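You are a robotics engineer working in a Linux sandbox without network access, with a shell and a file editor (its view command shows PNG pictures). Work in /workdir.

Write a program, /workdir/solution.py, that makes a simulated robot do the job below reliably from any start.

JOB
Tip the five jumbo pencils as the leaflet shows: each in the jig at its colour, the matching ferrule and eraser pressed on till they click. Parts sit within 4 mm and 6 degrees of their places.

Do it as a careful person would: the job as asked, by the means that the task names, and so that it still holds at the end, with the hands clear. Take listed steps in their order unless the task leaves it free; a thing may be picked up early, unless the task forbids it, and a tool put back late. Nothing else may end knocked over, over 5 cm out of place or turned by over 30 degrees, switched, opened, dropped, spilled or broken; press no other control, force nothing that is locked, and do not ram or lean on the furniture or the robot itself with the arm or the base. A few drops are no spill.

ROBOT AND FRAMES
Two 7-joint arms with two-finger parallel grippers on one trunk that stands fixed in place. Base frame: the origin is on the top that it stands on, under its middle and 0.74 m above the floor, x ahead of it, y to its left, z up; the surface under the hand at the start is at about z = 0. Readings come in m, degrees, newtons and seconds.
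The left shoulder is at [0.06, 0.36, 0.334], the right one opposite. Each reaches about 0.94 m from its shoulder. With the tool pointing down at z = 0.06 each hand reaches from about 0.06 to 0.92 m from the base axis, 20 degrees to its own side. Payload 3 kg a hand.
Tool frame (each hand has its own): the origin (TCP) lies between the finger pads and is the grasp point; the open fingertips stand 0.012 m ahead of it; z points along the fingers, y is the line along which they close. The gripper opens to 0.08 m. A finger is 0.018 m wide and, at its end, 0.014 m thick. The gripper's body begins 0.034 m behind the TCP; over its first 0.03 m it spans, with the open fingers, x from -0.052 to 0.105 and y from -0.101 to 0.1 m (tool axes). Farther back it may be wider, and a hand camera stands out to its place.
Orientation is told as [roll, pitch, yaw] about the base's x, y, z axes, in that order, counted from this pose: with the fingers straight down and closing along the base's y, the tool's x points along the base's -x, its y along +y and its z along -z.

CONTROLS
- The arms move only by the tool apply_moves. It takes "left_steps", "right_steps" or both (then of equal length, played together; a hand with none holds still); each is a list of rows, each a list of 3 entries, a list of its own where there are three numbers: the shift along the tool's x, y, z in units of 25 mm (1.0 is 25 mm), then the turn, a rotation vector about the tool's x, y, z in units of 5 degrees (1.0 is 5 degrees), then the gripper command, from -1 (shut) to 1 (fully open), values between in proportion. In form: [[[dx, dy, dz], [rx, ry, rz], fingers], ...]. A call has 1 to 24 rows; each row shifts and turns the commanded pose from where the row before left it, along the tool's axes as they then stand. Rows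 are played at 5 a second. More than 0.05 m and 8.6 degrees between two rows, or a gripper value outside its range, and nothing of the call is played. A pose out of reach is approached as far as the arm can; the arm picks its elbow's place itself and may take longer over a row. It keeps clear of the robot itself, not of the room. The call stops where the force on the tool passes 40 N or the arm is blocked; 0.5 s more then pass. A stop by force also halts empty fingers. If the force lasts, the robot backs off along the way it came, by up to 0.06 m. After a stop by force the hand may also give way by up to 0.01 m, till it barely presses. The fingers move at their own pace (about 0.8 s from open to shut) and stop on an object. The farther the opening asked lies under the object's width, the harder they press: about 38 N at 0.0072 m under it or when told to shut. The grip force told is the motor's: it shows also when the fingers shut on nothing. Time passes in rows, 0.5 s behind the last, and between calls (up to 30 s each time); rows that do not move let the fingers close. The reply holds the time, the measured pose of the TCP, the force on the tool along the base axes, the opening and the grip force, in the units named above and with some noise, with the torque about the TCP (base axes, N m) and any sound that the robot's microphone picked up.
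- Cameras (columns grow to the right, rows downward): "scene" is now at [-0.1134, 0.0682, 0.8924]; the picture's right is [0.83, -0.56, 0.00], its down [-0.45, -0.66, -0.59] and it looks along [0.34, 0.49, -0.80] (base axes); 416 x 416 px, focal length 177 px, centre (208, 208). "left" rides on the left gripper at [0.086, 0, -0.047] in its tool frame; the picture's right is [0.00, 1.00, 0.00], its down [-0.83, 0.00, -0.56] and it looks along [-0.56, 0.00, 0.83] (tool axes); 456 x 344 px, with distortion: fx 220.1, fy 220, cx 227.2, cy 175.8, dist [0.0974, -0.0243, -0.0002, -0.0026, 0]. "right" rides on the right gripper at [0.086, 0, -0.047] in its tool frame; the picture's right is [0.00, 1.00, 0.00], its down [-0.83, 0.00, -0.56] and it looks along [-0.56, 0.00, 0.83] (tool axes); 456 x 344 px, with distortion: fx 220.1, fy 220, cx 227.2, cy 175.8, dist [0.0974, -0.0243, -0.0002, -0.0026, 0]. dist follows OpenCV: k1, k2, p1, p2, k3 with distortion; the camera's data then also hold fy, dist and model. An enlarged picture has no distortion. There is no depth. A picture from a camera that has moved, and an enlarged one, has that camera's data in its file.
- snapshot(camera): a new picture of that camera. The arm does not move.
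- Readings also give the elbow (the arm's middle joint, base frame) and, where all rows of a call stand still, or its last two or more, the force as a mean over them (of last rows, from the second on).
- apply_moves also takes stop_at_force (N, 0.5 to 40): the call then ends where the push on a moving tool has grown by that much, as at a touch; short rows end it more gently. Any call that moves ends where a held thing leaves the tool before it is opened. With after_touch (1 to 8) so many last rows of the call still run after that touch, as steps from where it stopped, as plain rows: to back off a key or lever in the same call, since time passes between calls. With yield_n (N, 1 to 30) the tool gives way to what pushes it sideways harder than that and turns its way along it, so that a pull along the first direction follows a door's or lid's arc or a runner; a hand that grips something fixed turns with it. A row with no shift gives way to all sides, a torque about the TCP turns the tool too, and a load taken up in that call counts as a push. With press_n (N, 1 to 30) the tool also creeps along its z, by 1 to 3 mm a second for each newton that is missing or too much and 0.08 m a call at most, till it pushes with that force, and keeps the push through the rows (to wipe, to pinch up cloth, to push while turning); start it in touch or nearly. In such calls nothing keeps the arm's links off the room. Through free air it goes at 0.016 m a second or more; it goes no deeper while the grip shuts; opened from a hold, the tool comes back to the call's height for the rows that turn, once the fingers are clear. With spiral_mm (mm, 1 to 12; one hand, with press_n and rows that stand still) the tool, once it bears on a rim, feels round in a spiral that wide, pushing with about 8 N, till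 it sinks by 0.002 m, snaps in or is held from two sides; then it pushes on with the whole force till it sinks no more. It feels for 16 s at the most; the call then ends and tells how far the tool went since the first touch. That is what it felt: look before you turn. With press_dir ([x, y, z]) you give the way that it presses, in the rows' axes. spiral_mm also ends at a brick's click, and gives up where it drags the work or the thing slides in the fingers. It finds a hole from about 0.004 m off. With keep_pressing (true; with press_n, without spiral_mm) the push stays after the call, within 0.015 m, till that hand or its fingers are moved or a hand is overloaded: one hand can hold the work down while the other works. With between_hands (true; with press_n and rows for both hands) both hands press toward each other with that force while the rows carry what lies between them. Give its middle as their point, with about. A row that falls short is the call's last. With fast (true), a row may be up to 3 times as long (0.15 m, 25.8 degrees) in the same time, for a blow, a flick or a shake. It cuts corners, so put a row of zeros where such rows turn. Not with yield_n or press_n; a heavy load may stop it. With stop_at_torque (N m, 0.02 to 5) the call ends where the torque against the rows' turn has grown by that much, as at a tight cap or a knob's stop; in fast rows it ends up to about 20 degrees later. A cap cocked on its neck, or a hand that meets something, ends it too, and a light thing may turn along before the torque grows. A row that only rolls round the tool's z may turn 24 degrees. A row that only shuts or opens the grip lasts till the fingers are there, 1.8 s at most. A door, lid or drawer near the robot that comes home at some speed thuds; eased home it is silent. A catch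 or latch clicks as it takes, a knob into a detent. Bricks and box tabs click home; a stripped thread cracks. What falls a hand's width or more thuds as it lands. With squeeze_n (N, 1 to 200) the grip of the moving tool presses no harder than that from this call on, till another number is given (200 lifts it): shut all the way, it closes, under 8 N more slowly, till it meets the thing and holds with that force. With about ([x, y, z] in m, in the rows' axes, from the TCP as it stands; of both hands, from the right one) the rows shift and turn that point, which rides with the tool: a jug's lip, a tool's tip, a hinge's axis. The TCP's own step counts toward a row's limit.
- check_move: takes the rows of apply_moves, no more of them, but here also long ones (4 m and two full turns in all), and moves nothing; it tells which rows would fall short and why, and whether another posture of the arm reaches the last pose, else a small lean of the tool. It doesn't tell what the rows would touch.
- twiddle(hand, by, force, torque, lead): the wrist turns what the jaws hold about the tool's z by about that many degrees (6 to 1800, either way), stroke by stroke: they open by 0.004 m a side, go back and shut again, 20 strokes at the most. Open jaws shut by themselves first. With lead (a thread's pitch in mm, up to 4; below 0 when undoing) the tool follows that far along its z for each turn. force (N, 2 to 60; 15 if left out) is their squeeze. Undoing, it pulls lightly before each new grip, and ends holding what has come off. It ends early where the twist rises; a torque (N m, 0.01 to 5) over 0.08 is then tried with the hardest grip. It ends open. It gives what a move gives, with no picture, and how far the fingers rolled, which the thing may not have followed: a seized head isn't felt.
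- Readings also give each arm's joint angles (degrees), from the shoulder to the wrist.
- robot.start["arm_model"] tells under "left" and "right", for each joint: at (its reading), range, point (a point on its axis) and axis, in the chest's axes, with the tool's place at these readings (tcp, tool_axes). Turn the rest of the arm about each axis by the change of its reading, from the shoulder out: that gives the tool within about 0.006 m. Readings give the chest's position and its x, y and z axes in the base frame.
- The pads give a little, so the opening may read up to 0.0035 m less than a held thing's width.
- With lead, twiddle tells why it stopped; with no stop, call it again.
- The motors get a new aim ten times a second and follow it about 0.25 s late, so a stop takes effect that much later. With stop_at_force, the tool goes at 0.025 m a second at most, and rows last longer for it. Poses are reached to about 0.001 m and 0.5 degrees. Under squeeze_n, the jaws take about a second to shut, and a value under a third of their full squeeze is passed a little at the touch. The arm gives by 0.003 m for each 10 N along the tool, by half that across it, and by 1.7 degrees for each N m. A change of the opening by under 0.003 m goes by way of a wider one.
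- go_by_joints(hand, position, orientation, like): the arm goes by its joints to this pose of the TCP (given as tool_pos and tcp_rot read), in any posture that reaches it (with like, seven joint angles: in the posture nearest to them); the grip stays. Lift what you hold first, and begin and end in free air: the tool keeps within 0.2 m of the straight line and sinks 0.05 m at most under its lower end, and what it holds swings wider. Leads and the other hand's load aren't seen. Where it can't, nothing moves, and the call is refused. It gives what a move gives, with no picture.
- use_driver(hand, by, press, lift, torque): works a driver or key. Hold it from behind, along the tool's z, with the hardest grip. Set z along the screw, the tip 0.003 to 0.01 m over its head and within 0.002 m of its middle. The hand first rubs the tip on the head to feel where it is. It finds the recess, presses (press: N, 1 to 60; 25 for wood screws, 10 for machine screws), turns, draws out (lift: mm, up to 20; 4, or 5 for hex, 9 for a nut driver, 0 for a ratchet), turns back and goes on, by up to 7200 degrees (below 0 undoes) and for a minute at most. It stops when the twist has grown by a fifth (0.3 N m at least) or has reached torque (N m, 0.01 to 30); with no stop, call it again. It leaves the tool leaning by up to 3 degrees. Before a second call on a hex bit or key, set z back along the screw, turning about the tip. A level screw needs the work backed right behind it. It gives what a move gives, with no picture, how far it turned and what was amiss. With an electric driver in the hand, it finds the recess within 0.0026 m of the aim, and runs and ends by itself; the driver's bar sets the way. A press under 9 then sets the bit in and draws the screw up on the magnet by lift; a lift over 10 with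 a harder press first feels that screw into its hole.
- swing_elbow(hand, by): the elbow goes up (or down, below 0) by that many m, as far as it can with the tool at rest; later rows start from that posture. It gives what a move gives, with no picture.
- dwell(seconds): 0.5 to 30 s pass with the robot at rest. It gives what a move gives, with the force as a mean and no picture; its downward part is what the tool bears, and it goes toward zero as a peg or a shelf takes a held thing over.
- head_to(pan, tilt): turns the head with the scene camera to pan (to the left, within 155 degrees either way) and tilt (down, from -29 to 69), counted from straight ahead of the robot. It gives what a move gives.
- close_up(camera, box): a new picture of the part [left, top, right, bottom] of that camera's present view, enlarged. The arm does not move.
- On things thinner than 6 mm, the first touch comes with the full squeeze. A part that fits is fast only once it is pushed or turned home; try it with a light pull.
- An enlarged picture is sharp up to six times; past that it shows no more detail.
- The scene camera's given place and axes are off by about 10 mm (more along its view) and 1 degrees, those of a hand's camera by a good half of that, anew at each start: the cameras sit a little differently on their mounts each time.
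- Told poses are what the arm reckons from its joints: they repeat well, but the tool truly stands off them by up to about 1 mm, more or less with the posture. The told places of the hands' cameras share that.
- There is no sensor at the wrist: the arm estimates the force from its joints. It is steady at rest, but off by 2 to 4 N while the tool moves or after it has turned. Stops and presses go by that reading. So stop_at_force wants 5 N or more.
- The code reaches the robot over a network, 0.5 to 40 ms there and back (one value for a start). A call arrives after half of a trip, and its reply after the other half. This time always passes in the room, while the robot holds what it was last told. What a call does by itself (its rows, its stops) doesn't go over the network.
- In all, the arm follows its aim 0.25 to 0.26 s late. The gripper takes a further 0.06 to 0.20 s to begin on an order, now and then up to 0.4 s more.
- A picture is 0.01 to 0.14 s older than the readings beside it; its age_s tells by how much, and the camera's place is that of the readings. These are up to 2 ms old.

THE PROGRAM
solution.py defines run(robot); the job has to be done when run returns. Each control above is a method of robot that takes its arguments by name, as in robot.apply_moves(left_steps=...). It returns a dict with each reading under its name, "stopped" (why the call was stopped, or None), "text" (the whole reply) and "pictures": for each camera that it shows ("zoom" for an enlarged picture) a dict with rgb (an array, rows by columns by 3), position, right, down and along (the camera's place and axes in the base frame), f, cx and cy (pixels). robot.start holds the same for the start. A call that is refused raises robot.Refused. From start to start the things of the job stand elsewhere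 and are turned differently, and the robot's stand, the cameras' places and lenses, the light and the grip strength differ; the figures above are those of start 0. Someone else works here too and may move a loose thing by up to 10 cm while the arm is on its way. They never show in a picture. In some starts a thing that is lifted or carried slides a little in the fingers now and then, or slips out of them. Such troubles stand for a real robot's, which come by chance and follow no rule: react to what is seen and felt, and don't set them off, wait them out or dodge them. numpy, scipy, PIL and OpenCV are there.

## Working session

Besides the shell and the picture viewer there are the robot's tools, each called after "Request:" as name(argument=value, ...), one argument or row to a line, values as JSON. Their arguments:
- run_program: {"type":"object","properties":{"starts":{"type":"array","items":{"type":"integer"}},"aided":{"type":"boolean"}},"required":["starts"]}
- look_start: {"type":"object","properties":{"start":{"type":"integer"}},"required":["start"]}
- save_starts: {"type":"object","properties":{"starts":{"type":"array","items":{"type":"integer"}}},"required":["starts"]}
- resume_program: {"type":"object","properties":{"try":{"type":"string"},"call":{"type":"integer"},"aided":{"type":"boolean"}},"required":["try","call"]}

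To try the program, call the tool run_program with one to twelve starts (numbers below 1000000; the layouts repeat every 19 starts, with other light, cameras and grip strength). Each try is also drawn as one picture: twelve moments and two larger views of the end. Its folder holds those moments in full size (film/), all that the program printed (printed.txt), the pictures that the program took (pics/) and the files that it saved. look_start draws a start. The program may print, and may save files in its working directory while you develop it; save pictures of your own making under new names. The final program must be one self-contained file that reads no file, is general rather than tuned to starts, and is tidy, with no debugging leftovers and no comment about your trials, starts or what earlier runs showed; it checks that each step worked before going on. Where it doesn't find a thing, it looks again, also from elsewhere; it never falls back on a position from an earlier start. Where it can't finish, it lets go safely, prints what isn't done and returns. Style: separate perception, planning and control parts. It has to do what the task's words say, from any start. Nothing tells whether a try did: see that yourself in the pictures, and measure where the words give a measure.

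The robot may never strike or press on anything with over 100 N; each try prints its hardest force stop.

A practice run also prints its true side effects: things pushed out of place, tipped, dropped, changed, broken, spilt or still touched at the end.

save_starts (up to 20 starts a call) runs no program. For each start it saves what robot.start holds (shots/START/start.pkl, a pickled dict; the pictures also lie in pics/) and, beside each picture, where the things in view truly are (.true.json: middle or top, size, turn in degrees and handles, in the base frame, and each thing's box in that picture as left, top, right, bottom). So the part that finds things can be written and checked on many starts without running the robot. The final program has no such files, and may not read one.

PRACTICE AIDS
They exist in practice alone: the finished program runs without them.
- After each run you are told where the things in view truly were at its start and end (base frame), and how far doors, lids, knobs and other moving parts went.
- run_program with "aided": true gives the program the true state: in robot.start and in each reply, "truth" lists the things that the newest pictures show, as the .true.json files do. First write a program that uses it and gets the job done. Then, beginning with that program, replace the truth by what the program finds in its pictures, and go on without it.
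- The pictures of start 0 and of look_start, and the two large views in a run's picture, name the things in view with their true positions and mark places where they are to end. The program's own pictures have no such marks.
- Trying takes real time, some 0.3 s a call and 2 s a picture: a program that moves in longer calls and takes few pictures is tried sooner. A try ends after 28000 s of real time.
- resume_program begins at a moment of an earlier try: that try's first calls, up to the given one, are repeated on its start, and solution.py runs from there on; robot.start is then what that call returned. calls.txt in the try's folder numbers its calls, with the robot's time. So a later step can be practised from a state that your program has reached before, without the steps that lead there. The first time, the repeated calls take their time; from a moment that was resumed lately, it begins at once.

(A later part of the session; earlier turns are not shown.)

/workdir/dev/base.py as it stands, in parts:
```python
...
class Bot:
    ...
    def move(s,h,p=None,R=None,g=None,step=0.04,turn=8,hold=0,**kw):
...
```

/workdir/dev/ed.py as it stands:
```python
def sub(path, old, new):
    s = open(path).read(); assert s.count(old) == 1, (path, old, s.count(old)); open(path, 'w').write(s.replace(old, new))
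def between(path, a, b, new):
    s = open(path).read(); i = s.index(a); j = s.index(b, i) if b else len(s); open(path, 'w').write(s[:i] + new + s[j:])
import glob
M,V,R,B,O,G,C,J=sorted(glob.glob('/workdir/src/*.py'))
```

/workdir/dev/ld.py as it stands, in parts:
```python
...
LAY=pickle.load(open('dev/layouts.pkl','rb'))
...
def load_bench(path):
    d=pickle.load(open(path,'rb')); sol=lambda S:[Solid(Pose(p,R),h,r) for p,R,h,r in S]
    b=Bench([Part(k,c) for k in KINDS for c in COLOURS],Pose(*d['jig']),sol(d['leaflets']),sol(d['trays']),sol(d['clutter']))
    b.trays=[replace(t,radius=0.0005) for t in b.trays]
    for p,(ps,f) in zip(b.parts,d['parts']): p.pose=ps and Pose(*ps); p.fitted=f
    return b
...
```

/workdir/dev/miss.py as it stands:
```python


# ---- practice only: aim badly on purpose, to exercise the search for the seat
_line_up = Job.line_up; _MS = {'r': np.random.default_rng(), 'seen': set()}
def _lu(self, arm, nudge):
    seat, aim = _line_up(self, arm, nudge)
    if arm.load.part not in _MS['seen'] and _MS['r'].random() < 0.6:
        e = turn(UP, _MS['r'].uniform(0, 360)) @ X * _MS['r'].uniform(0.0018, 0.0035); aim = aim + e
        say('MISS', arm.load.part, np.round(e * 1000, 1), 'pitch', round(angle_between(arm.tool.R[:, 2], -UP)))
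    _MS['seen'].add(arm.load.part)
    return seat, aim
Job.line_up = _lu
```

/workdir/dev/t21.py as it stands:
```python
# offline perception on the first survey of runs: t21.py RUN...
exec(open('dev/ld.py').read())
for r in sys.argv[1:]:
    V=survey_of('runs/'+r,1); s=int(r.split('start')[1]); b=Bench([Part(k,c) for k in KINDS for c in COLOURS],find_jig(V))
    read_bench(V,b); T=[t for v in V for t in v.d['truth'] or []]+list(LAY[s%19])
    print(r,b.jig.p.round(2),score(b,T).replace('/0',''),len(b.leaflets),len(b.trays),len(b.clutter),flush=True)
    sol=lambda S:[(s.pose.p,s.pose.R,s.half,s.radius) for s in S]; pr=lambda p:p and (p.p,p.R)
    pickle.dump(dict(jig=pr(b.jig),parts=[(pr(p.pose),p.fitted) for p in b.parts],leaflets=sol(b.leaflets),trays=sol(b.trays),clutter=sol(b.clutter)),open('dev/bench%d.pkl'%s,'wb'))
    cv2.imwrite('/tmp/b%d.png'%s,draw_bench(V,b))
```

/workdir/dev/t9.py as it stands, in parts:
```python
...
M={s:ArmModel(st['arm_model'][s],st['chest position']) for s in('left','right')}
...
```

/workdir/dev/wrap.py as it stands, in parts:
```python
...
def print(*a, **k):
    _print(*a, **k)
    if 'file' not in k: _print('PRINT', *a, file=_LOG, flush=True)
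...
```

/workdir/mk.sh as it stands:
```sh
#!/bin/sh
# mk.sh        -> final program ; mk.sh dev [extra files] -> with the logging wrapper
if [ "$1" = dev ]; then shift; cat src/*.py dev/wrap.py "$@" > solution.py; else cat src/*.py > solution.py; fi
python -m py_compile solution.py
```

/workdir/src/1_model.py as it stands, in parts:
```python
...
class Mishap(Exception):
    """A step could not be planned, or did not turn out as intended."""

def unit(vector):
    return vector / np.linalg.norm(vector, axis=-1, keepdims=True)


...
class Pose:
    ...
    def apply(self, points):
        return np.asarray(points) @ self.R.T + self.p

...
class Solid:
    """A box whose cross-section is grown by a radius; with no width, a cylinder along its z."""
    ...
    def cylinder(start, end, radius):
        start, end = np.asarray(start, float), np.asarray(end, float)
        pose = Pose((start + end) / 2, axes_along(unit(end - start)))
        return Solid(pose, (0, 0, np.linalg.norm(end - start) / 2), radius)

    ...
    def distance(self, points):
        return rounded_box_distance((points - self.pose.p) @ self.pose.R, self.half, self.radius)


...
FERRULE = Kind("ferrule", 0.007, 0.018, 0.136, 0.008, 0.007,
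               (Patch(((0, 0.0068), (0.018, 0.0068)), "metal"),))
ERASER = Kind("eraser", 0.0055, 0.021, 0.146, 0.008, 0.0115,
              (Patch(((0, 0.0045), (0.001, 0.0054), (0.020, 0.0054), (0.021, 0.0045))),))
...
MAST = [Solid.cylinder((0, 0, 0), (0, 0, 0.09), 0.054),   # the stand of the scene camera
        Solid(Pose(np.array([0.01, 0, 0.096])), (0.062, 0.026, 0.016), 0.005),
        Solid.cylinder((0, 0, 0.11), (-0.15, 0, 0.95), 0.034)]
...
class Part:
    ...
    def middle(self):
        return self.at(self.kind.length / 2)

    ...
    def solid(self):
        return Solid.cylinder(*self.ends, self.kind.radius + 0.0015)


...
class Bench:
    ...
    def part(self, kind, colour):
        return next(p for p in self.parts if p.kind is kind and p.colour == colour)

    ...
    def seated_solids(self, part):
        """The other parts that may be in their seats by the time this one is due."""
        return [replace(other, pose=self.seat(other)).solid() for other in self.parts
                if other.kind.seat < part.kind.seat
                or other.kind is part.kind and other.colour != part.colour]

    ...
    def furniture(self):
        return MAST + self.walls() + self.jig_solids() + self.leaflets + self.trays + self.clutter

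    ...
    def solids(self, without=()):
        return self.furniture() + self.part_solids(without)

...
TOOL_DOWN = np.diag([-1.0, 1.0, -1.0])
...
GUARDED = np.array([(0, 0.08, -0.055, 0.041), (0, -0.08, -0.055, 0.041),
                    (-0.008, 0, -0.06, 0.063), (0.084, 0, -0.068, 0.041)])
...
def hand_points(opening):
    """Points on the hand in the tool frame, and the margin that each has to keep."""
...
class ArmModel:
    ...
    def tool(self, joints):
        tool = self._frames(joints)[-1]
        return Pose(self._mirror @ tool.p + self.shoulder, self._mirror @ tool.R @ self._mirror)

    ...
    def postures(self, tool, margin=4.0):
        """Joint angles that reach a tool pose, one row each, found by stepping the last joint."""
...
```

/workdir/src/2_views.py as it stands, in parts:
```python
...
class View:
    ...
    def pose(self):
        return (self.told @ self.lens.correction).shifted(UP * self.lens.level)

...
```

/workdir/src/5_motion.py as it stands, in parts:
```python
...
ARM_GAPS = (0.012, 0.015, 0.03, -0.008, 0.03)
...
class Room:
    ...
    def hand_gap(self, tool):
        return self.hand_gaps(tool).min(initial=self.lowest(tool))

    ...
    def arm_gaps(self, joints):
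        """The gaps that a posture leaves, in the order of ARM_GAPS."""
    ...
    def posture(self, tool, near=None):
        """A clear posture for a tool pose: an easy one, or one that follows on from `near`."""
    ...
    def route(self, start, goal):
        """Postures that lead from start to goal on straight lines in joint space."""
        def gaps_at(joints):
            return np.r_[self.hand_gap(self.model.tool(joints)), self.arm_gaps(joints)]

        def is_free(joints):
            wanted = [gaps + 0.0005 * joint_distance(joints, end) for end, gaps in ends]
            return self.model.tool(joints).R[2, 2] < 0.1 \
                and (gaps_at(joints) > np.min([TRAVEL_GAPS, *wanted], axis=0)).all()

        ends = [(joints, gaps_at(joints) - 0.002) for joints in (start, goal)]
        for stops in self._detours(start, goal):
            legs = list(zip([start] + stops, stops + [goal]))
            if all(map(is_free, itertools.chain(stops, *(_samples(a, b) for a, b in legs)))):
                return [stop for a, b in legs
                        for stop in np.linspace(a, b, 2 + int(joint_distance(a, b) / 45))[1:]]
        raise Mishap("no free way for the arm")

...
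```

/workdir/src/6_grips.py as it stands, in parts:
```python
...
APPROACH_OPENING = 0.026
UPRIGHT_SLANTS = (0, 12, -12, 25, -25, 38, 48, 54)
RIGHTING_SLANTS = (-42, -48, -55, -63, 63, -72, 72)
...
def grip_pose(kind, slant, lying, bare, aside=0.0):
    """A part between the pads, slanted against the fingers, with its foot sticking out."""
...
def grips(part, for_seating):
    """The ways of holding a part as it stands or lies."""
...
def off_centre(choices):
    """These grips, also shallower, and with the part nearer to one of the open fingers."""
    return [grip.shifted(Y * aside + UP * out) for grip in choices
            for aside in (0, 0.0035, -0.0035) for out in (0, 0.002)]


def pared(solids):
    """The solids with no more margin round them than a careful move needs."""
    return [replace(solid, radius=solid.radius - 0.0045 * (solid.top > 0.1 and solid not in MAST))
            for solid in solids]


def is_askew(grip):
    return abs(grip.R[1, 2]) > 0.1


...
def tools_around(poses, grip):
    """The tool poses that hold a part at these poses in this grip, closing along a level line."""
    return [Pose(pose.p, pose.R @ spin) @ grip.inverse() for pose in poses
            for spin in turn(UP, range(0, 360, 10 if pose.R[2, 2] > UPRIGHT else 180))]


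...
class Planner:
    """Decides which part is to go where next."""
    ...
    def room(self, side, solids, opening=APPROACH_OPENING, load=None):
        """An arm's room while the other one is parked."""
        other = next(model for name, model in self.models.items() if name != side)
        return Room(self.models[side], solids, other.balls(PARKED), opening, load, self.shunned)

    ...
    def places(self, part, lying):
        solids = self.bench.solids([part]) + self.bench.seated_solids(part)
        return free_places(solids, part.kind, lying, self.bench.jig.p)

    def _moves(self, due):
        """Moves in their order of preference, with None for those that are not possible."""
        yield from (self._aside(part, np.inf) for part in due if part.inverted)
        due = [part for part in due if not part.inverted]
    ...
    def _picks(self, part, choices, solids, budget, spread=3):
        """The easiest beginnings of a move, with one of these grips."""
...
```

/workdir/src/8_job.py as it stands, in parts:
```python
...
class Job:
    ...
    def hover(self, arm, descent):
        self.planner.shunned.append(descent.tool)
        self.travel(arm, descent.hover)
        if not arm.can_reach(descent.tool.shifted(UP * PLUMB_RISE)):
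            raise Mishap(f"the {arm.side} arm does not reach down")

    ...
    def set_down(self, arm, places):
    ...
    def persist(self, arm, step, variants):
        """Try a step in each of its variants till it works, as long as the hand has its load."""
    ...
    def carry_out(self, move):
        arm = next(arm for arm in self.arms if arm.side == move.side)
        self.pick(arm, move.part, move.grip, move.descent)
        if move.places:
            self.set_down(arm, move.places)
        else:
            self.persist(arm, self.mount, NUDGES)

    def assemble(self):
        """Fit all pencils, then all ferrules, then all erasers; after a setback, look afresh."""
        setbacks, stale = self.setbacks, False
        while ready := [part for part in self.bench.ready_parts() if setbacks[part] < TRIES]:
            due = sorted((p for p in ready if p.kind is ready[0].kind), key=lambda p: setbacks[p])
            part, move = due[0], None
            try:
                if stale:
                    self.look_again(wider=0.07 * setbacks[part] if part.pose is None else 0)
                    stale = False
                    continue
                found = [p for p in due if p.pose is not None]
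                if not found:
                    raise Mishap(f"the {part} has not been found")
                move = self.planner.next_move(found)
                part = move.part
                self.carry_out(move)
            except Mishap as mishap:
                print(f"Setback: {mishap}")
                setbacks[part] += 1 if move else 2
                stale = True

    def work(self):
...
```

```bash
cd /workdir && cat > /tmp/a.py <<'E'
exec(open('dev/t9.py').read().split("if __name__")[0])
b=load_bench('runs/024_start74/bench1.pkl'); P=Planner(b,M)
print('jig',b.jig.p.round(3)); print([(p.colour[0]+p.kind.name[0],p.middle.round(3).tolist()) for p in b.parts])
print([(t.pose.p.round(3),np.round(t.half,3)) for t in b.trays+b.clutter])
def table(p,S,names):
  for side in M:
    R=P.room(side,S)
    for sl in (38,48,54,58,62):
        g=grip_pose(p.kind,sl,False,p.kind.bare); row=[]
        for t in tools_around(p.poses,g):
            Q=R.model.postures(t,6)
            fg=min((f.distance(t.apply(GUARDED[:,:3]))-GUARDED[:,3]).min() for f in R.model.feet)
            if not len(Q) or fg<-0.012: continue
            G=np.array([R.arm_gaps(q) for q in Q[::2]]); k=(G-ARM_GAPS).min(1).argmax()
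            W=t.apply(R._points); D=np.array([(s.distance(W)-R._margins).min() for s in S]+[(W[:,2]-R._margins).min()])
            row.append('%d: %s %.0f %s'%(round(Rotation.from_matrix(t.R@TOOL_DOWN).as_euler('xyz',degrees=True)[2]),(names+['floor'])[D.argmin()],D.min()*1000,(G[k]*1000).round().astype(int).tolist()))
        print(side,sl,'; '.join(row))
p=b.part(ERASER,'yellow')
names=['mast']*3+['wall']*4+['jig']*2+['leaf']*len(b.leaflets)+['tray']*len(b.trays)+['clutter']*len(b.clutter)
table(p,b.furniture()+b.seated_solids(p),names+['seated']*14)
E
python /tmp/a.py
```

```text
jig [ 0.306 -0.03  -0.   ]
[('rp', [0.384, 0.213, 0.076]), ('yp', [0.258, 0.226, 0.077]), ('gp', [0.424, 0.208, 0.076]), ('bp', [0.3, 0.223, 0.076]), ('pp', [0.342, 0.217, 0.076]), ('rf', [0.264, -0.352, 0.009]), ('yf', [0.451, -0.071, 0.009]), ('gf', [0.202, -0.172, 0.009]), ('bf', [0.161, -0.285, 0.009]), ('pf', [0.348, -0.233, 0.015]), ('re', [0.216, -0.001, 0.01]), ('ye', [0.179, -0.373, 0.01]), ('ge', [0.186, -0.136, 0.01]), ('be', [0.217, -0.119, 0.01]), ('pe', [0.479, -0.161, 0.01])]
[(array([0.342, 0.216, 0.016]), array([0.108, 0.03 , 0.016])), (array([ 0.306, -0.254,  0.006]), array([0.108, 0.045, 0.006])), (array([ 0.723, -0.031,  0.02 ]), array([0.003, 0.003, 0.02 ])), (array([ 0.392, -0.419,  0.025]), array([0.009, 0.008, 0.025])), (array([ 0.392, -0.48 ,  0.025]), array([0.012, 0.008, 0.025])), (array([ 0.402, -0.752,  0.073]), array([0.032, 0.032, 0.073])), (array([ 0.331, -0.614,  0.076]), array([0.058, 0.045, 0.076])), (array([ 0.283, -0.725,  0.076]), array([0.021, 0.015, 0.076])), (array([ 0.273, -0.447,  0.028]), array([0.055, 0.025, 0.028])), (array([ 0.274, -0.78 ,  0.061]), array([0.004, 0.048, 0.061]))]
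left 38 
left 48 10: clutter -8 [12, 57, 537, -7, 25]; 20: clutter -15 [7, 60, 491, -7, 25]; 30: clutter -21 [12, 62, 471, -7, 26]; 40: clutter -21 [17, 69, 447, -7, 26]
left 54 10: clutter -15 [13, 29, 529, 4, 34]; 20: clutter -21 [5, 50, 498, 4, 31]; 30: clutter -26 [2, 61, 468, 3, 28]; 40: clutter -27 [16, 67, 443, 2, 26]; 50: clutter -20 [21, 71, 420, -12, 24]
left 58 10: clutter -16 [7, 29, 532, 12, 35]; 20: clutter -22 [-2, 59, 511, 11, 31]; 30: clutter -27 [3, 46, 467, 10, 28]; 40: clutter -28 [15, 62, 442, 5, 26]; 50: clutter -22 [30, 71, 422, -10, 24]
left 62 10: clutter -22 [1, 30, 533, 19, 35]; 20: clutter -24 [-1, 37, 497, 18, 31]; 30: clutter -29 [-10, 56, 465, 16, 28]; 40: clutter -28 [11, 61, 440, 7, 26]; 50: clutter -23 [24, 71, 419, -8, 24]
right 38 
right 48 0: clutter -5 [16, 27, 43, -7, 256]; 10: clutter -8 [22, 25, 40, -7, 208]; 20: clutter -15 [32, 25, 37, -7, 527]; 30: clutter -21 [43, 26, 32, -7, 521]; 40: clutter -21 [17, 26, 25, -7, 509]; -60: clutter -8 [-4, 24, 19, -11, 340]; -50: clutter -12 [5, 26, 30, -6, 546]; -40: clutter -18 [14, 25, 33, -7, 311]; -30: clutter -19 [14, 25, 38, -7, 343]; -20: clutter -20 [14, 25, 47, -7, 225]; -10: clutter -20 [14, 27, 47, -7, 320]
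right 54 0: clutter -9 [4, 38, 91, 4, 510]; 10: clutter -15 [13, 34, 96, 4, 500]; 20: clutter -21 [24, 31, 63, 4, 223]; 30: clutter -26 [39, 28, 98, 3, 354]; 40: clutter -27 [41, 26, 59, 2, 225]; 50: clutter -20 [38, 24, 53, -12, 440]; -60: clutter -15 [-30, 24, 41, -7, 542]; -50: clutter -18 [-18, 27, 70, 2, 523]; -40: clutter -23 [2, 29, 91, 3, 490]; -30: clutter -25 [2, 32, 108, 3, 492]; -20: clutter -27 [2, 35, 96, 4, 449]; -10: clutter -23 [2, 23, 75, 4, 224]
right 58 0: clutter -15 [-4, 38, 95, 12, 526]; 10: clutter -16 [7, 35, 94, 12, 521]; 20: clutter -22 [21, 31, 98, 11, 504]; 30: clutter -27 [36, 28, 76, 10, 514]; 40: clutter -28 [38, 26, 101, 5, 380]; 50: clutter -22 [30, 24, 56, -10, 482]; -60: clutter -15 [-47, 24, 71, -5, 493]; -50: clutter -24 [-30, 27, 68, 7, 552]; -40: clutter -30 [-6, 29, 106, 9, 520]; -30: clutter -31 [-6, 32, 80, 10, 328]; -20: clutter -31 [-6, 36, 84, 11, 308]; -10: clutter -23 [-6, 39, 94, 12, 531]
right 62 0: clutter -22 [-12, 38, 109, 20, 534]; 10: clutter -22 [1, 35, 102, 19, 546]; 20: clutter -24 [18, 31, 97, 18, 542]; 30: clutter -29 [30, 28, 115, 16, 351]; 40: clutter -28 [29, 26, 108, 7, 326]; 50: clutter -23 [24, 24, 99, -8, 301]; -60: clutter -22 [-55, 10, 82, -3, 315]; -50: clutter -24 [-37, 27, 83, 11, 554]; -40: clutter -30 [-15, 12, 99, 15, 278]; -30: clutter -30 [-15, 32, 98, 17, 308]; -20: clutter -27 [-15, 36, 112, 19, 399]; -10: clutter -23 [-15, 24, 108, 19, 234]
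```

```bash
cd /workdir && cat dev/bm.py | head -30; rm -f pics/m.png; python dev/bm.py 024_start74:1; ls runs/024_start74 runs/024_start74/film | head -40; cat src/4_bench.py
```

```text
# bench maps: RUN:benchN ...
exec(open('dev/ld.py').read())
ims=[]
for a in sys.argv[1:]:
    r,n=a.split(':'); V=survey_of('runs/'+r,int(n))
    b=load_bench('runs/%s/bench%s.pkl'%(r,n)); ims.append(draw_bench(V,b)); print(a,TopView(V)._corner)
show(ims,2,1.2)
024_start74:1 [-0.08      -0.7835049]
runs/024_start74:
bench1.pkl
bench2.pkl
bench3.pkl
bench4.pkl
bench5.pkl
calls.txt
film
film.png
o.txt
pics
printed.txt
solution.py
views.pkl

runs/024_start74/film:
00_0s.png
01_23s.png
02_59s.png
03_80s.png
04_104s.png
05_134s.png
06_221s.png
07_275s.png
08_358s.png
09_475s.png
10_676s.png
11_758s.png


# --- The whole bench, from a row of views from above

class TopView:
    """Maps of the bench: what the views agree on at a given height."""

    CELL = 0.002

    def __init__(self, views):
        self.views = views
        across = [view.pose.p[1] for view in views]
        self._corner = np.array([-0.08, min(across) - 0.3])
        self._shape = (420, int((max(across) - min(across) + 0.55) / self.CELL))

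    def point(self, cells, height=0.0):
        return np.insert(self._corner + np.multiply(cells, self.CELL), 2, height, axis=-1)

    def _layer(self, view, image, height):
        pixels = np.float32([(0, 0), (1, 0), (1, 1), (0, 1)]) * np.float32(view.size)
        cells = (view.on_level(pixels, height)[:, :2] - self._corner) / self.CELL
        onto = cv2.getPerspectiveTransform(pixels, np.float32(cells[:, ::-1]))
        return cv2.warpPerspective(cv2.blur(np.float32(image), (3, 3)), onto, self._shape[::-1])

    def votes(self, mask_of, height):
        """The share of the views that have each cell within their mask."""
        votes = sum(self._layer(v, mask_of(v) & v.unhidden, height) for v in self.views)
        return votes / np.maximum(sum(self._layer(v, v.unhidden, height) for v in self.views), 1.3)

    def edges(self, image_of, height):
        """Which way an image rises across its edges, in x and in y, and where it was seen."""
        total, count = 0.0, 0.0
        for view in self.views:
            seen = cv2.erode(self._layer(view, view.unhidden, height), np.ones((7, 7))) > 0.99
            layer = cv2.GaussianBlur(self._layer(view, image_of(view), height), (0, 0), 1.2)
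            slope = np.array(np.gradient(layer))
            total, count = total + seen * slope / (np.hypot(*slope) + 0.04), count + seen
        return np.float32([*total / np.maximum(count, 1), count > 0])

    def peaks(self, score, least, apart):
        """The cells where a score is highest, best first."""
        score = score.copy()
        while score.max() > least:
            cell = np.unravel_index(score.argmax(), score.shape)
            cv2.circle(score, (int(cell[1]), int(cell[0])), int(apart / self.CELL), 0, -1)
            yield cell

    def outlines(self, edges, corners, yaws, least):
        """Poses at which a chain of corners (anticlockwise round the bright side) lies on edges."""
        reach = int(np.linalg.norm(corners, axis=1).max() / self.CELL) + 2
        best, best_yaw = np.zeros((2, *self._shape), np.float32)
        for yaw in yaws:
            chain = np.array(corners) @ turn(UP, yaw)[:2, :2].T / self.CELL + reach
            kernel = np.zeros((2 * reach + 1, 2 * reach + 1, 3), np.float32)
            for a, b in zip(chain, chain[1:]):
                rows, columns = np.linspace(a, b, int(np.linalg.norm(b - a))).round().astype(int).T
                np.add.at(kernel, (rows, columns), np.r_[unit(b - a)[::-1] * (-1, 1), -0.2])
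            kernel /= np.linalg.norm(kernel, axis=2).sum()
            score = sum(cv2.filter2D(edges[i], -1, kernel[..., i], borderType=cv2.BORDER_CONSTANT)
                        for i in range(3))
            best_yaw[score > best], best = yaw, np.maximum(score, best)
        return [Pose(self.point(cell), turn(UP, best_yaw[cell]))
                for cell in self.peaks(best, least, 0.35)]

    def cover(self, solids, margin):
        """The cells over which any of these solids stands."""
        covered = np.zeros(self._shape, np.uint8)
        signs = np.array(list(itertools.product((-1, 1), repeat=3)))
        for solid in solids:
            corners = solid.pose.apply(signs * np.add(solid.half, solid.radius + margin))
            cells = (corners[:, :2] - self._corner)[:, ::-1] / self.CELL
            cv2.fillConvexPoly(covered, cv2.convexHull(cells.round().astype(np.int32)), 1)
        return covered.astype(bool)


def brightness(view):
    return view.brightness


def find_leaflets(top):
    """The tent cards, by the long straight edge on which their front stands."""
    depth, width, _ = LEAFLET_SIZE
    fronts = top.outlines(top.edges(brightness, 0.0), [(0, width / 2), (0, -width / 2)],
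                          np.arange(-40, 40.1, 1.0), 0.15)
    return [solid for front in fronts if front.p[0] > 0.2
            for solid in leaflet_solids(front @ Pose(X * depth / 2))]


def find_trays(top):
    """The wooden pencil block and the pale tip board."""
    trays = []
    for size, image_of in ((BLOCK_SIZE, lambda view: view.mask("wood")), (BOARD_SIZE, brightness)):
        corners = np.array([(1, 1), (-1, 1), (-1, -1), (1, -1), (1, 1)]) * size[:2] / 2
        found = top.outlines(top.edges(image_of, size[2]), corners, np.arange(0, 180, 2), 0.1)
        trays += [Solid.slab(foot, size, 0.0005) for foot in found[:1]]
    return trays


def low_votes(top, colour):
    """Where the colour is on the bench or on one of the low things on it."""
    return np.max([top.votes(lambda view: view.mask(colour), height)
                   for height in (0.008, 0.018, 0.03, 0.042)], axis=0)


def standing_out(votes):
    """Keeps the patches that are no larger than a part."""
    return cv2.blur(votes, (5, 5)) - 1.5 * cv2.blur(votes, (21, 21))


def find_in_seat(views, bench, part):
    """The pose of a part if the views show it in its seat, with nothing on it; or None."""
    seated = replace(part, pose=bench.seat(part))
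    seen = fit_rod(views, part.kind, part.colour, seated.pose, SEATED, seated.span)
    near = np.linalg.norm(seen.middle - seated.middle) < 0.004
    return seen.pose if near and credible([seen]) else None


def find_pencil(top, colour, bench, taken):
    """The pose of a pencil: in the block, standing elsewhere, or lying; or None."""
    votes = np.mean([top.votes(lambda view: view.mask(colour), height)
                     for height in np.linspace(0.045, 0.125, 6)], axis=0)
    peaks = itertools.islice(top.peaks(standing_out(votes * ~taken), 0.12, 0.02), 3)
    tries = [fit_rod(top.views, PENCIL, colour, Pose(np.r_[spot[:2], BLOCK_FLOOR]),
                     Leeway(0.01, 0.003, 0.5, 0.5), span=(0.09, 1))
             for spot in [*map(top.point, peaks), *bench.block_holes()]]
    for patch in contours(low_votes(top, colour) * ~taken > 0.55):
        if 0.07 < max(cv2.minAreaRect(patch)[1]) * top.CELL < 0.17:
            line = cv2.fitLine(np.float32(patch[:, ::-1]), cv2.DIST_L2, 0, 0.01, 0.01)[:, 0]
            for axis in np.outer((1, -1), np.r_[line[:2], 0]):
                guess = Pose(top.point(line[2:], 0.012) - axis * 0.065, axes_along(axis))
                tries.append(fit_rod(top.views, PENCIL, colour, guess,
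                                     Leeway(0.02, 0.02, 10, 15, reach=0.012)))
    return next((bench.rested(PENCIL, sighting.pose) for sighting in credible(tries)), None)


def find_tips(top, colour, bench, taken):
    """The poses of the loose ferrule and eraser of a colour, by kind; no two at the same spot."""
    score = standing_out(low_votes(top, colour) * ~taken)
    spots = [top.point(cell) for cell in itertools.islice(top.peaks(score, 0.25, 0.012), 5)]
    tries = [sighting for spot in spots
             for sighting in identify(top.views, colour, spot, bench.ground(spot))]
    chosen = []
    for sighting in credible(tries):
        if not any(sighting.kind is other.kind
                   or np.linalg.norm(sighting.middle - other.middle) < 0.009 for other in chosen):
            chosen.append(sighting)
    return {sighting.kind: bench.rested(sighting.kind, sighting.pose) for sighting in chosen}


def find_clutter(top, taken):
    """Boxes round the coloured things that do not belong to the job.

    A thing reaches as high as the views agree on edges above it.
    """
    votes = np.maximum(*(top.votes(lambda view: view.tints > 0, height) for height in (0.01, 0.02)))
    ground = cv2.morphologyEx(np.uint8((votes > 0.6) & ~taken), cv2.MORPH_OPEN, np.ones((4, 4)))
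    ground = cv2.morphologyEx(ground, cv2.MORPH_CLOSE, np.ones((13, 13)))
    heights = np.arange(0.01, 0.15, 0.006)
    layers = np.array([np.hypot(*top.edges(brightness, height)[:2]) for height in heights])
    boxes = []
    for patch in contours(ground):
        (column, row), sides, angle = cv2.minAreaRect(patch)
        foot = Pose(top.point((row, column)), turn(UP, -angle))
        size = np.array([sides[1], sides[0], 0]) * top.CELL
        agreement = np.sort(layers[:, top.cover([Solid.slab(foot, size)], 0.004)])[:, -12]
        height = heights[agreement > 0.87 * agreement.max()].max(initial=0.035) + 0.004
        boxes.append(Solid.slab(foot, size + UP * height, 0.003))
    return boxes


def read_bench(views, bench):
    """Bring all that is known of the bench up to date; gives the parts seen in their seats."""
    if len(views) < 3:
        raise Mishap("too little of the bench was seen")
    top = TopView(views)
    bench.leaflets = find_leaflets(top) or bench.leaflets
    bench.trays = find_trays(top)
    seated = {}
    for part in bench.parts:
        if pose := find_in_seat(views, bench, part):
            seated |= {under: bench.seat(under) for under in bench.stack(part)} | {part: pose}
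    taken = top.cover(bench.leaflets, -0.008)
    pencils = [bench.part(PENCIL, colour) for colour in COLOURS]
    for pencil in pencils:
        pencil.fitted = pencil in seated or bench.part(FERRULE, pencil.colour).fitted
        pencil.pose = bench.seat(pencil) if pencil.fitted \
            else find_pencil(top, pencil.colour, bench, taken)
    labels = Solid(bench.jig @ Pose(jig_point("green", LABEL_OFFSET)), (0.006, JIG_SIZE[1] / 2, 0))
    taken |= top.cover([pencil.solid() for pencil in pencils if pencil.pose] + [labels], 0.001)
    for colour in COLOURS:
        tips = [bench.part(kind, colour) for kind in (FERRULE, ERASER)]
        found = {} if tips[-1] in seated else find_tips(top, colour, bench, taken)
        for tip in tips:
            tip.fitted &= tip in seated or tip.kind not in found
            if not tip.fitted:
                tip.note(seated.get(tip) or found.get(tip.kind))
    known = MAST + bench.jig_solids() + bench.leaflets + bench.trays + bench.part_solids()
    bench.clutter = find_clutter(top, top.cover(known, 0.008))
    return set(seated)
```

Request:
look_start(
  start=74,
)

```text
time: 0.0
left_tool_pos: [0.4836, 0.2938, 0.2885]
left_tcp_rot: [0.0, 0.1, -0.1]
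left_force: [0.0, 0.0, 0.0]
left_torque: [0.0, 0.0, 0.0]
left_opening: 0.0801
left_gripper_force: 0.1
left_joint angles: [5.0, -17.4, 3.8, 144.3, 1.4, 53.1, 7.7]
left_elbow: [0.044, 0.356, 0.6599]
right_tool_pos: [0.6032, -0.2437, 0.3239]
right_tcp_rot: [0.0, 0.0, 0.0]
right_force: [0.0, 0.0, 0.0]
right_torque: [0.0, 0.0, 0.0]
right_opening: 0.0801
right_gripper_force: 0.0
right_joint angles: [7.2, 1.8, 4.9, 117.6, -0.2, 60.6, 12.2]
right_elbow: [0.151, -0.3411, 0.6468]
chest position: [0.0, 0.0002, 0.3341]
chest axes: [[1.0, 0.0, 0.0], [0.0, 1.0, 0.0], [0.0, 0.0, 1.0]]
head pan, tilt: [-14.9, 68.8]
pictures: runs/027_start74/pics/000_scene.png, runs/027_start74/pics/000_right.png, runs/027_start74/pics/000_left.png
```

View /workdir/pics/m.png

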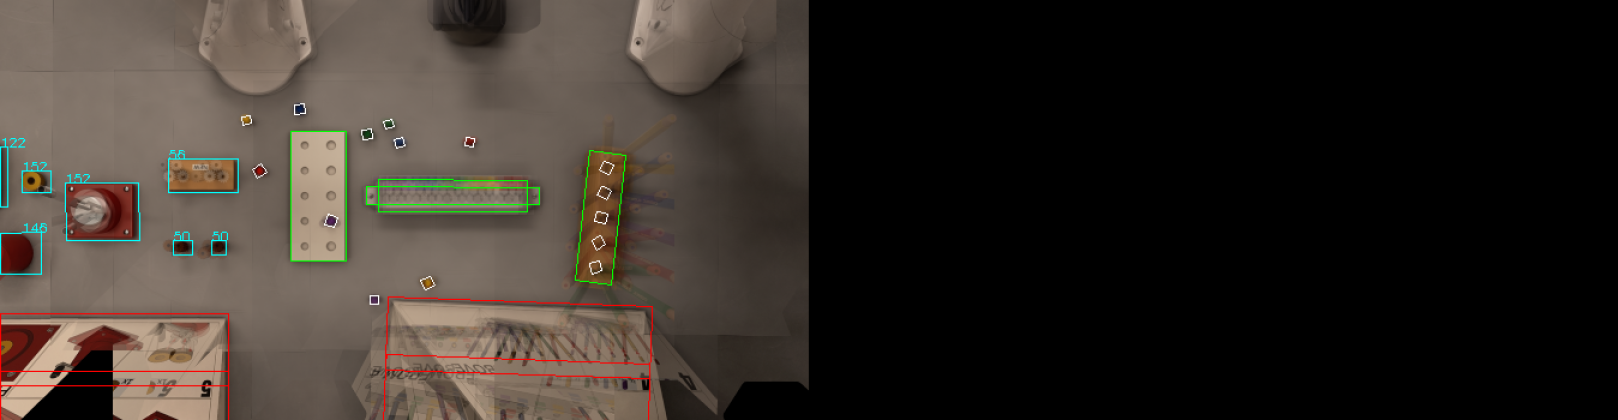

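View /workdir/runs/024_start74/film.png

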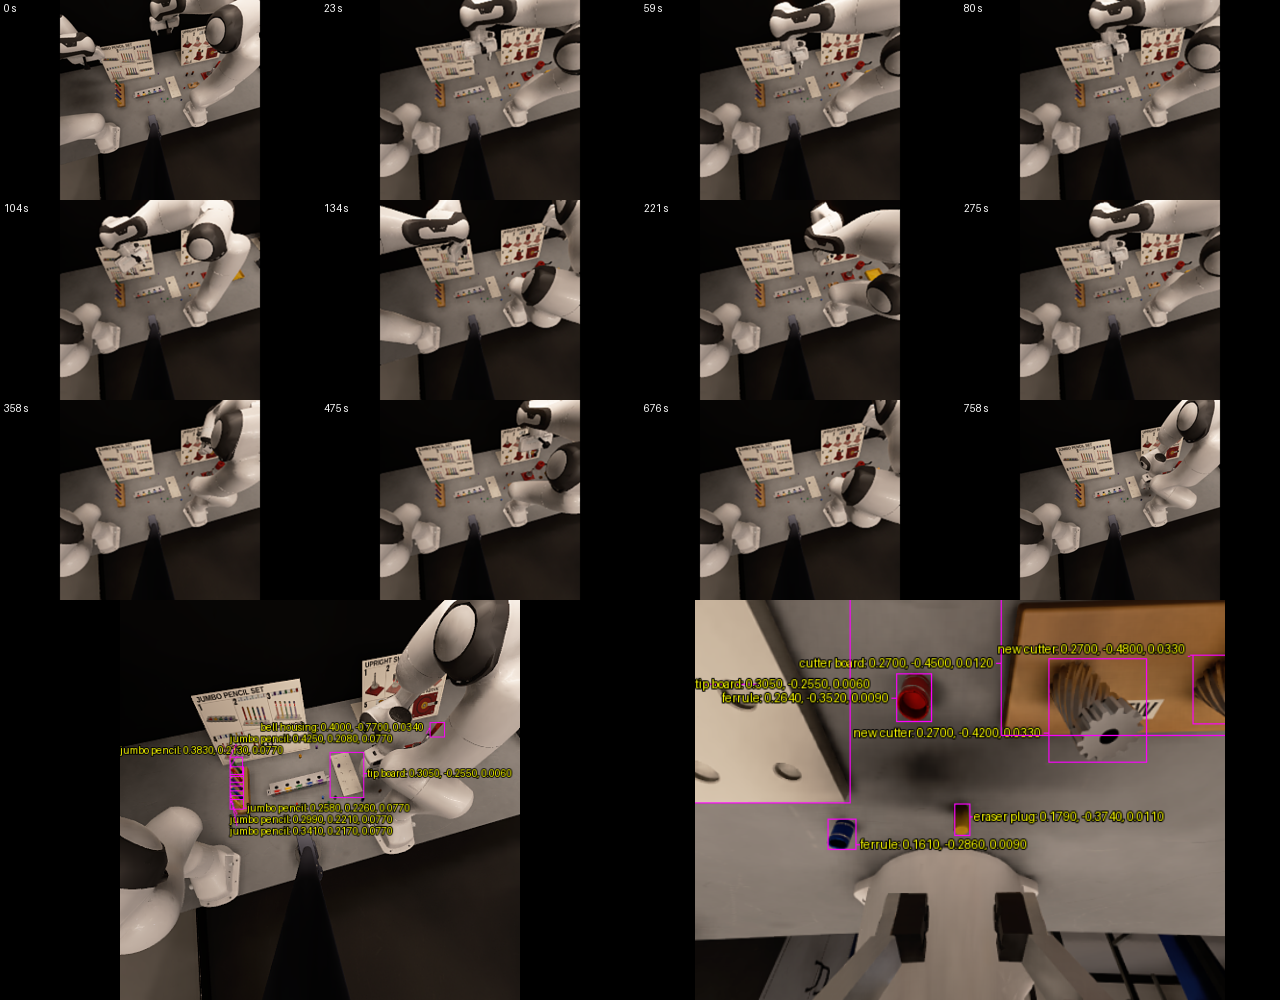

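```bash
cd /workdir && cat > /tmp/e.py <<'E'
exec(open('dev/ed.py').read())
between(G,'def pared(solids):','def is_askew','''def pared(solid, bench):
    """A solid with no more margin round it than a careful move needs."""
    if solid in bench.clutter:
        return replace(solid, half=tuple(np.maximum(np.subtract(solid.half, 0.008), 0)))
    return replace(solid, radius=solid.radius - 0.0045 * (solid.top > 0.1 and solid not in MAST))


''')
sub(G,'''        solids = self.bench.solids([part])
        if tight:
            picks = self._picks(part, off_centre(grips(part, False)), pared(solids), budget)
        else:
            picks = self._picks(part, grips(part, False), solids, budget)
''','''        solids, choices = self.bench.solids([part]), grips(part, False)
        if tight:
            slim = [pared(solid, self.bench) for solid in solids]
            picks = self._picks(part, off_centre(choices), slim, budget)
        else:
            picks = self._picks(part, choices, solids, budget)
''')
E
python /tmp/e.py && ./mk.sh && (python dev/t8.py runs/024_start74/bench1.pkl & python dev/t8.py runs/024_start74/bench3.pkl; wait)
```

```text
runs/024_start74/bench3.pkl 93s bf:R 90/54 9.3->ASIDE[ 0.46 -0.33], ye:R 0/48 21.2->ASIDE[ 0.18 -0.07], rp:L 170/-12 0.9, yp:R 160/0 0.9, gp:L 0/12 0.6, bp:R 170/12 1.0, pp:L 150/-25 1.0, rf:R 50/38 5.3, yf:L 20/-12 3.6, gf:L -110/-12 3.6, bf:R 70/12 1.8, pf:L -110/0 5.0, re:L -140/12 4.2, ye:L 0/0 1.8, ge:L -120/0 2.3, be:L -130/12 2.2, pe:L -90/12 3.3
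runs/024_start74/bench1.pkl 98s bf:R 90/54 9.2->ASIDE[ 0.46 -0.33], ye:R 0/48 20.3->ASIDE[ 0.18 -0.07], rp:L 170/-12 0.9, yp:R 160/0 0.9, gp:L 0/12 0.6, bp:R 170/12 1.0, pp:L 150/-25 1.0, rf:R 50/38 5.4, yf:L 20/-12 3.1, gf:L -110/-12 3.7, bf:R 70/12 1.8, pf:L -110/0 5.3, re:L -140/12 4.2, ye:L 0/0 1.8, ge:L -120/0 2.3, be:L -130/12 2.2, pe:L -90/12 2.5
```

```bash
cd /workdir && cat > /tmp/e.py <<'E'
exec(open('dev/ed.py').read())
sub(M,'''def unit(vector):''','''class NoWay(Mishap):
    """An arm cannot get where it was to go; nothing has been disturbed."""


def unit(vector):''')
sub(O,'raise Mishap("no free way for the arm")','raise NoWay("no free way for the arm")')
sub(J,'raise Mishap(f"the {arm.side} arm does not reach down")','raise NoWay(f"the {arm.side} arm does not reach down")')
sub(J,'''                setbacks[part] += 1 if move else 2
                stale = True
''','''                harmless = isinstance(mishap, NoWay) and not any(arm.load for arm in self.arms)
                setbacks[part] += 2 if move is None else 0.5 if harmless else 1
                stale |= not harmless
''')
sub(J,'''            self.set_down(arm, move.places)
''','''            self.persist(arm, self.set_down, [move.places] * 3)
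''')
sub(G,'UPRIGHT_SLANTS = (0, 12, -12, 25, -25, 38, 48, 54)','UPRIGHT_SLANTS = (0, 12, -12, 25, -25, 38, 46, 51, 55)')
E
python /tmp/e.py && ./mk.sh && cat > /tmp/a.py <<'E'
exec(open('dev/t9.py').read().split("if __name__")[0])
b=load_bench('runs/024_start74/bench1.pkl'); P=Planner(b,M)
def yp(t):
    e=Rotation.from_matrix(t.R@TOOL_DOWN).as_euler('xyz',degrees=True); return '%d/%d'%(round(e[2]),round(e[1]))
for p,tight in ((b.part(ERASER,'yellow'),1),(b.part(FERRULE,'blue'),0)):
  for i in range(4):
    S=b.solids([p]); ch=grips(p,False)
    if tight: S=[pared(s,b) for s in S]; ch=off_centre(ch)
    m=P._picks(p,ch,S,np.inf)[0]; R=P.room(m.side,S); t=m.descent.tool
    print(p,m.side,yp(t),round(m.cost,1),t.p.round(4),(R.arm_gaps(R.posture(t))*1000).round(),round(R.hand_gap(t)*1000,1),R.model.tool(m.descent.hover).p.round(3)); P.shunned.append(t)
E
python /tmp/a.py
```

```text
yellow eraser right 0/51 16.1 [ 0.1816 -0.3734  0.0273] [ 20.  32. 111.  -2. 472.] 1.0 [ 0.245 -0.38   0.217]
yellow eraser right 0/51 19.6 [ 0.1816 -0.3734  0.0273] [ 20.  32. 111.  -2. 472.] 1.0 [ 0.245 -0.38   0.217]
yellow eraser right 0/51 23.1 [ 0.1816 -0.3734  0.0273] [ 20.  32. 111.  -2. 472.] 1.0 [ 0.245 -0.38   0.217]
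yellow eraser right 0/51 26.6 [ 0.1816 -0.3734  0.0273] [ 20.  32. 111.  -2. 472.] 1.0 [ 0.245 -0.38   0.217]
blue ferrule right 90/55 6.3 [ 0.1609 -0.2795  0.0225] [ 38.  32.  69.   3. 316.] 3.4 [ 0.261 -0.199  0.213]
blue ferrule right 90/55 9.8 [ 0.1609 -0.2795  0.0225] [ 38.  32.  69.   3. 316.] 3.4 [ 0.261 -0.199  0.213]
blue ferrule right 80/55 12.7 [ 0.1611 -0.2841  0.0212] [ 33.  31.  84.   4. 313.] 2.1 [ 0.212 -0.246  0.211]
blue ferrule right 90/55 16.1 [ 0.1609 -0.2795  0.0225] [ 38.  32.  69.   3. 316.] 3.4 [ 0.261 -0.199  0.213]
```

```bash
cd /workdir && cat > /tmp/a.py <<'E'
exec(open('dev/t9.py').read().split("if __name__")[0])
b=load_bench('runs/024_start74/bench1.pkl'); P=Planner(b,M)
p=b.part(ERASER,'yellow')
print([t for t in LAY[17] if 'cutter' in t['name']])
cut=Solid.cylinder((0.27,-0.42,0),(0.27,-0.42,0.052),0.009); box=pared(b.clutter[6],b); print(box.half,box.pose.p,box.radius)
pts,mg=hand_points(0.026)
for sl in (48,51,53,55):
  for aside in (-0.004,0,0.004):
    g=grip_pose(p.kind,sl,False,p.kind.bare,aside); row=[]
    for t in tools_around(p.poses,g):
        yaw=round(Rotation.from_matrix(t.R@TOOL_DOWN).as_euler('xyz',degrees=True)[2])
        if abs(yaw)>50: continue
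        fg=min((f.distance(t.apply(GUARDED[:,:3]))-GUARDED[:,3]).min() for f in M['right'].feet); W=t.apply(pts)
        row.append('%d: %.0f/%.0f/%.0f'%(yaw,fg*1000,cut.distance(W).min()*1000,(box.distance(W)-mg).min()*1000))
    print(sl,aside,t.p[2].round(4),'  '.join(row))
E
python /tmp/a.py
```

```text
[{'name': 'rusty cutter', 'centre': [0.39, -0.42, 0.021], 'size': [0.018, 0.018, 0.042], 'yaw': -90.0, 'tilt': 0, 'foot_top_z': [0.0, 0.042]}]
(np.float64(0.047), np.float64(0.017), np.float64(0.020000000000000004)) [ 0.273     -0.4465049  0.028    ] 0.003
48 -0.004 0.0264 0: -10/7/3  10: -10/6/-1  20: -9/4/-9  30: -9/-2/-15  40: -8/-3/-16  50: -18/-2/-15  -50: -8/9/-5  -40: -9/-2/-12  -30: -9/-5/-12  -20: -10/-5/-12  -10: -10/6/-12
48 0 0.0286 0: -7/9/3  10: -7/9/-0  20: -7/3/-7  30: -7/-3/-13  40: -7/-2/-13  50: -16/1/-13  -50: -6/10/-4  -40: -7/-2/-10  -30: -7/-3/-11  -20: -7/-3/-12  -10: -7/5/-12
48 0.004 0.0257 0: -5/6/3  10: -5/6/-3  20: -5/0/-10  30: -5/-6/-16  40: -5/-3/-16  50: -13/1/-11  -50: -5/6/-6  -40: -5/-2/-13  -30: -5/-6/-13  -20: -5/-5/-14  -10: -5/5/-13
51 -0.004 0.0261 0: -4/2/2  10: -4/2/-3  20: -4/1/-10  30: -4/-5/-16  40: -4/-3/-18  50: -16/-3/-14  -50: -4/6/-8  -40: -4/-2/-13  -30: -4/-9/-14  -20: -4/-6/-17  -10: -4/5/-13
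51 0 0.0281 0: -1/4/3  10: -1/4/-3  20: -2/2/-10  30: -2/-4/-16  40: -2/-2/-16  50: -14/-0/-12  -50: -2/5/-9  -40: -2/-2/-15  -30: -2/-6/-15  -20: -2/-4/-15  -10: -1/5/-13
51 0.004 0.0261 0: 1/2/2  10: 1/2/-5  20: 1/-1/-12  30: 0/-6/-18  40: -0/-3/-18  50: -11/2/-11  -50: -1/2/-11  -40: -0/-2/-17  -30: 0/-6/-17  -20: 1/-5/-17  -10: 1/3/-14
53 -0.004 0.0259 0: 0/0/-1  10: -0/-1/-4  20: -0/-2/-11  30: -1/-6/-16  40: -1/-3/-20  50: -15/-2/-14  -50: -1/4/-9  -40: -1/-2/-15  -30: -0/-8/-15  -20: -0/-6/-17  -10: -0/5/-14
53 0 0.0277 0: 2/1/1  10: 2/1/-6  20: 2/0/-12  30: 1/-5/-18  40: 1/-3/-18  50: -12/0/-12  -50: 0/2/-10  -40: 1/-2/-15  -30: 2/-6/-17  -20: 2/-4/-19  -10: 2/4/-13
53 0.004 0.0265 0: 5/-1/-1  10: 5/-1/-7  20: 4/-2/-13  30: 4/-7/-19  40: 3/-3/-19  50: -10/3/-11  -50: 2/0/-12  -40: 3/-2/-17  -30: 4/-6/-19  -20: 4/-5/-20  -10: 5/2/-14
55 -0.004 0.0257 0: 4/-1/-4  10: 4/-4/-5  20: 3/-4/-11  30: 3/-6/-16  40: 1/-3/-21  50: -14/-1/-13  -50: 1/3/-13  -40: 2/-2/-18  -30: 3/-8/-18  -20: 4/-5/-18  -10: 4/5/-15
55 0 0.0273 0: 6/-3/-3  10: 6/-2/-7  20: 6/-2/-13  30: 5/-5/-18  40: 4/-3/-20  50: -11/1/-12  -50: 3/1/-11  -40: 4/-2/-17  -30: 5/-6/-17  -20: 6/-5/-19  -10: 6/3/-15
55 0.004 0.027 0: 9/-3/-3  10: 8/-1/-8  20: 8/-3/-14  30: 7/-7/-20  40: 5/-3/-18  50: -9/3/-12  -50: 5/-0/-12  -40: 6/-2/-17  -30: 7/-7/-19  -20: 8/-6/-20  -10: 8/1/-14
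```

```bash
cd /workdir && ./mk.sh && python dev/t21.py 023_start63 && ./mk.sh dev dev/miss.py && free -m
```

```text
023_start63 [ 0.3   0.07 -0.  ] rp 2.4 yp 1.8 gp 2.4 bp 2.0 pp 1.9 rf 2.2 yf 2.6 gf 2.4 bf 2.3 pf 2.4 re 1.5 ye 2.1 ge 1.5 be 2.1 pe 1.7 4 2 6
               total        used        free      shared  buff/cache   available
Mem:            3984         356        3441          13         421        3627
Swap:              0           0           0
```

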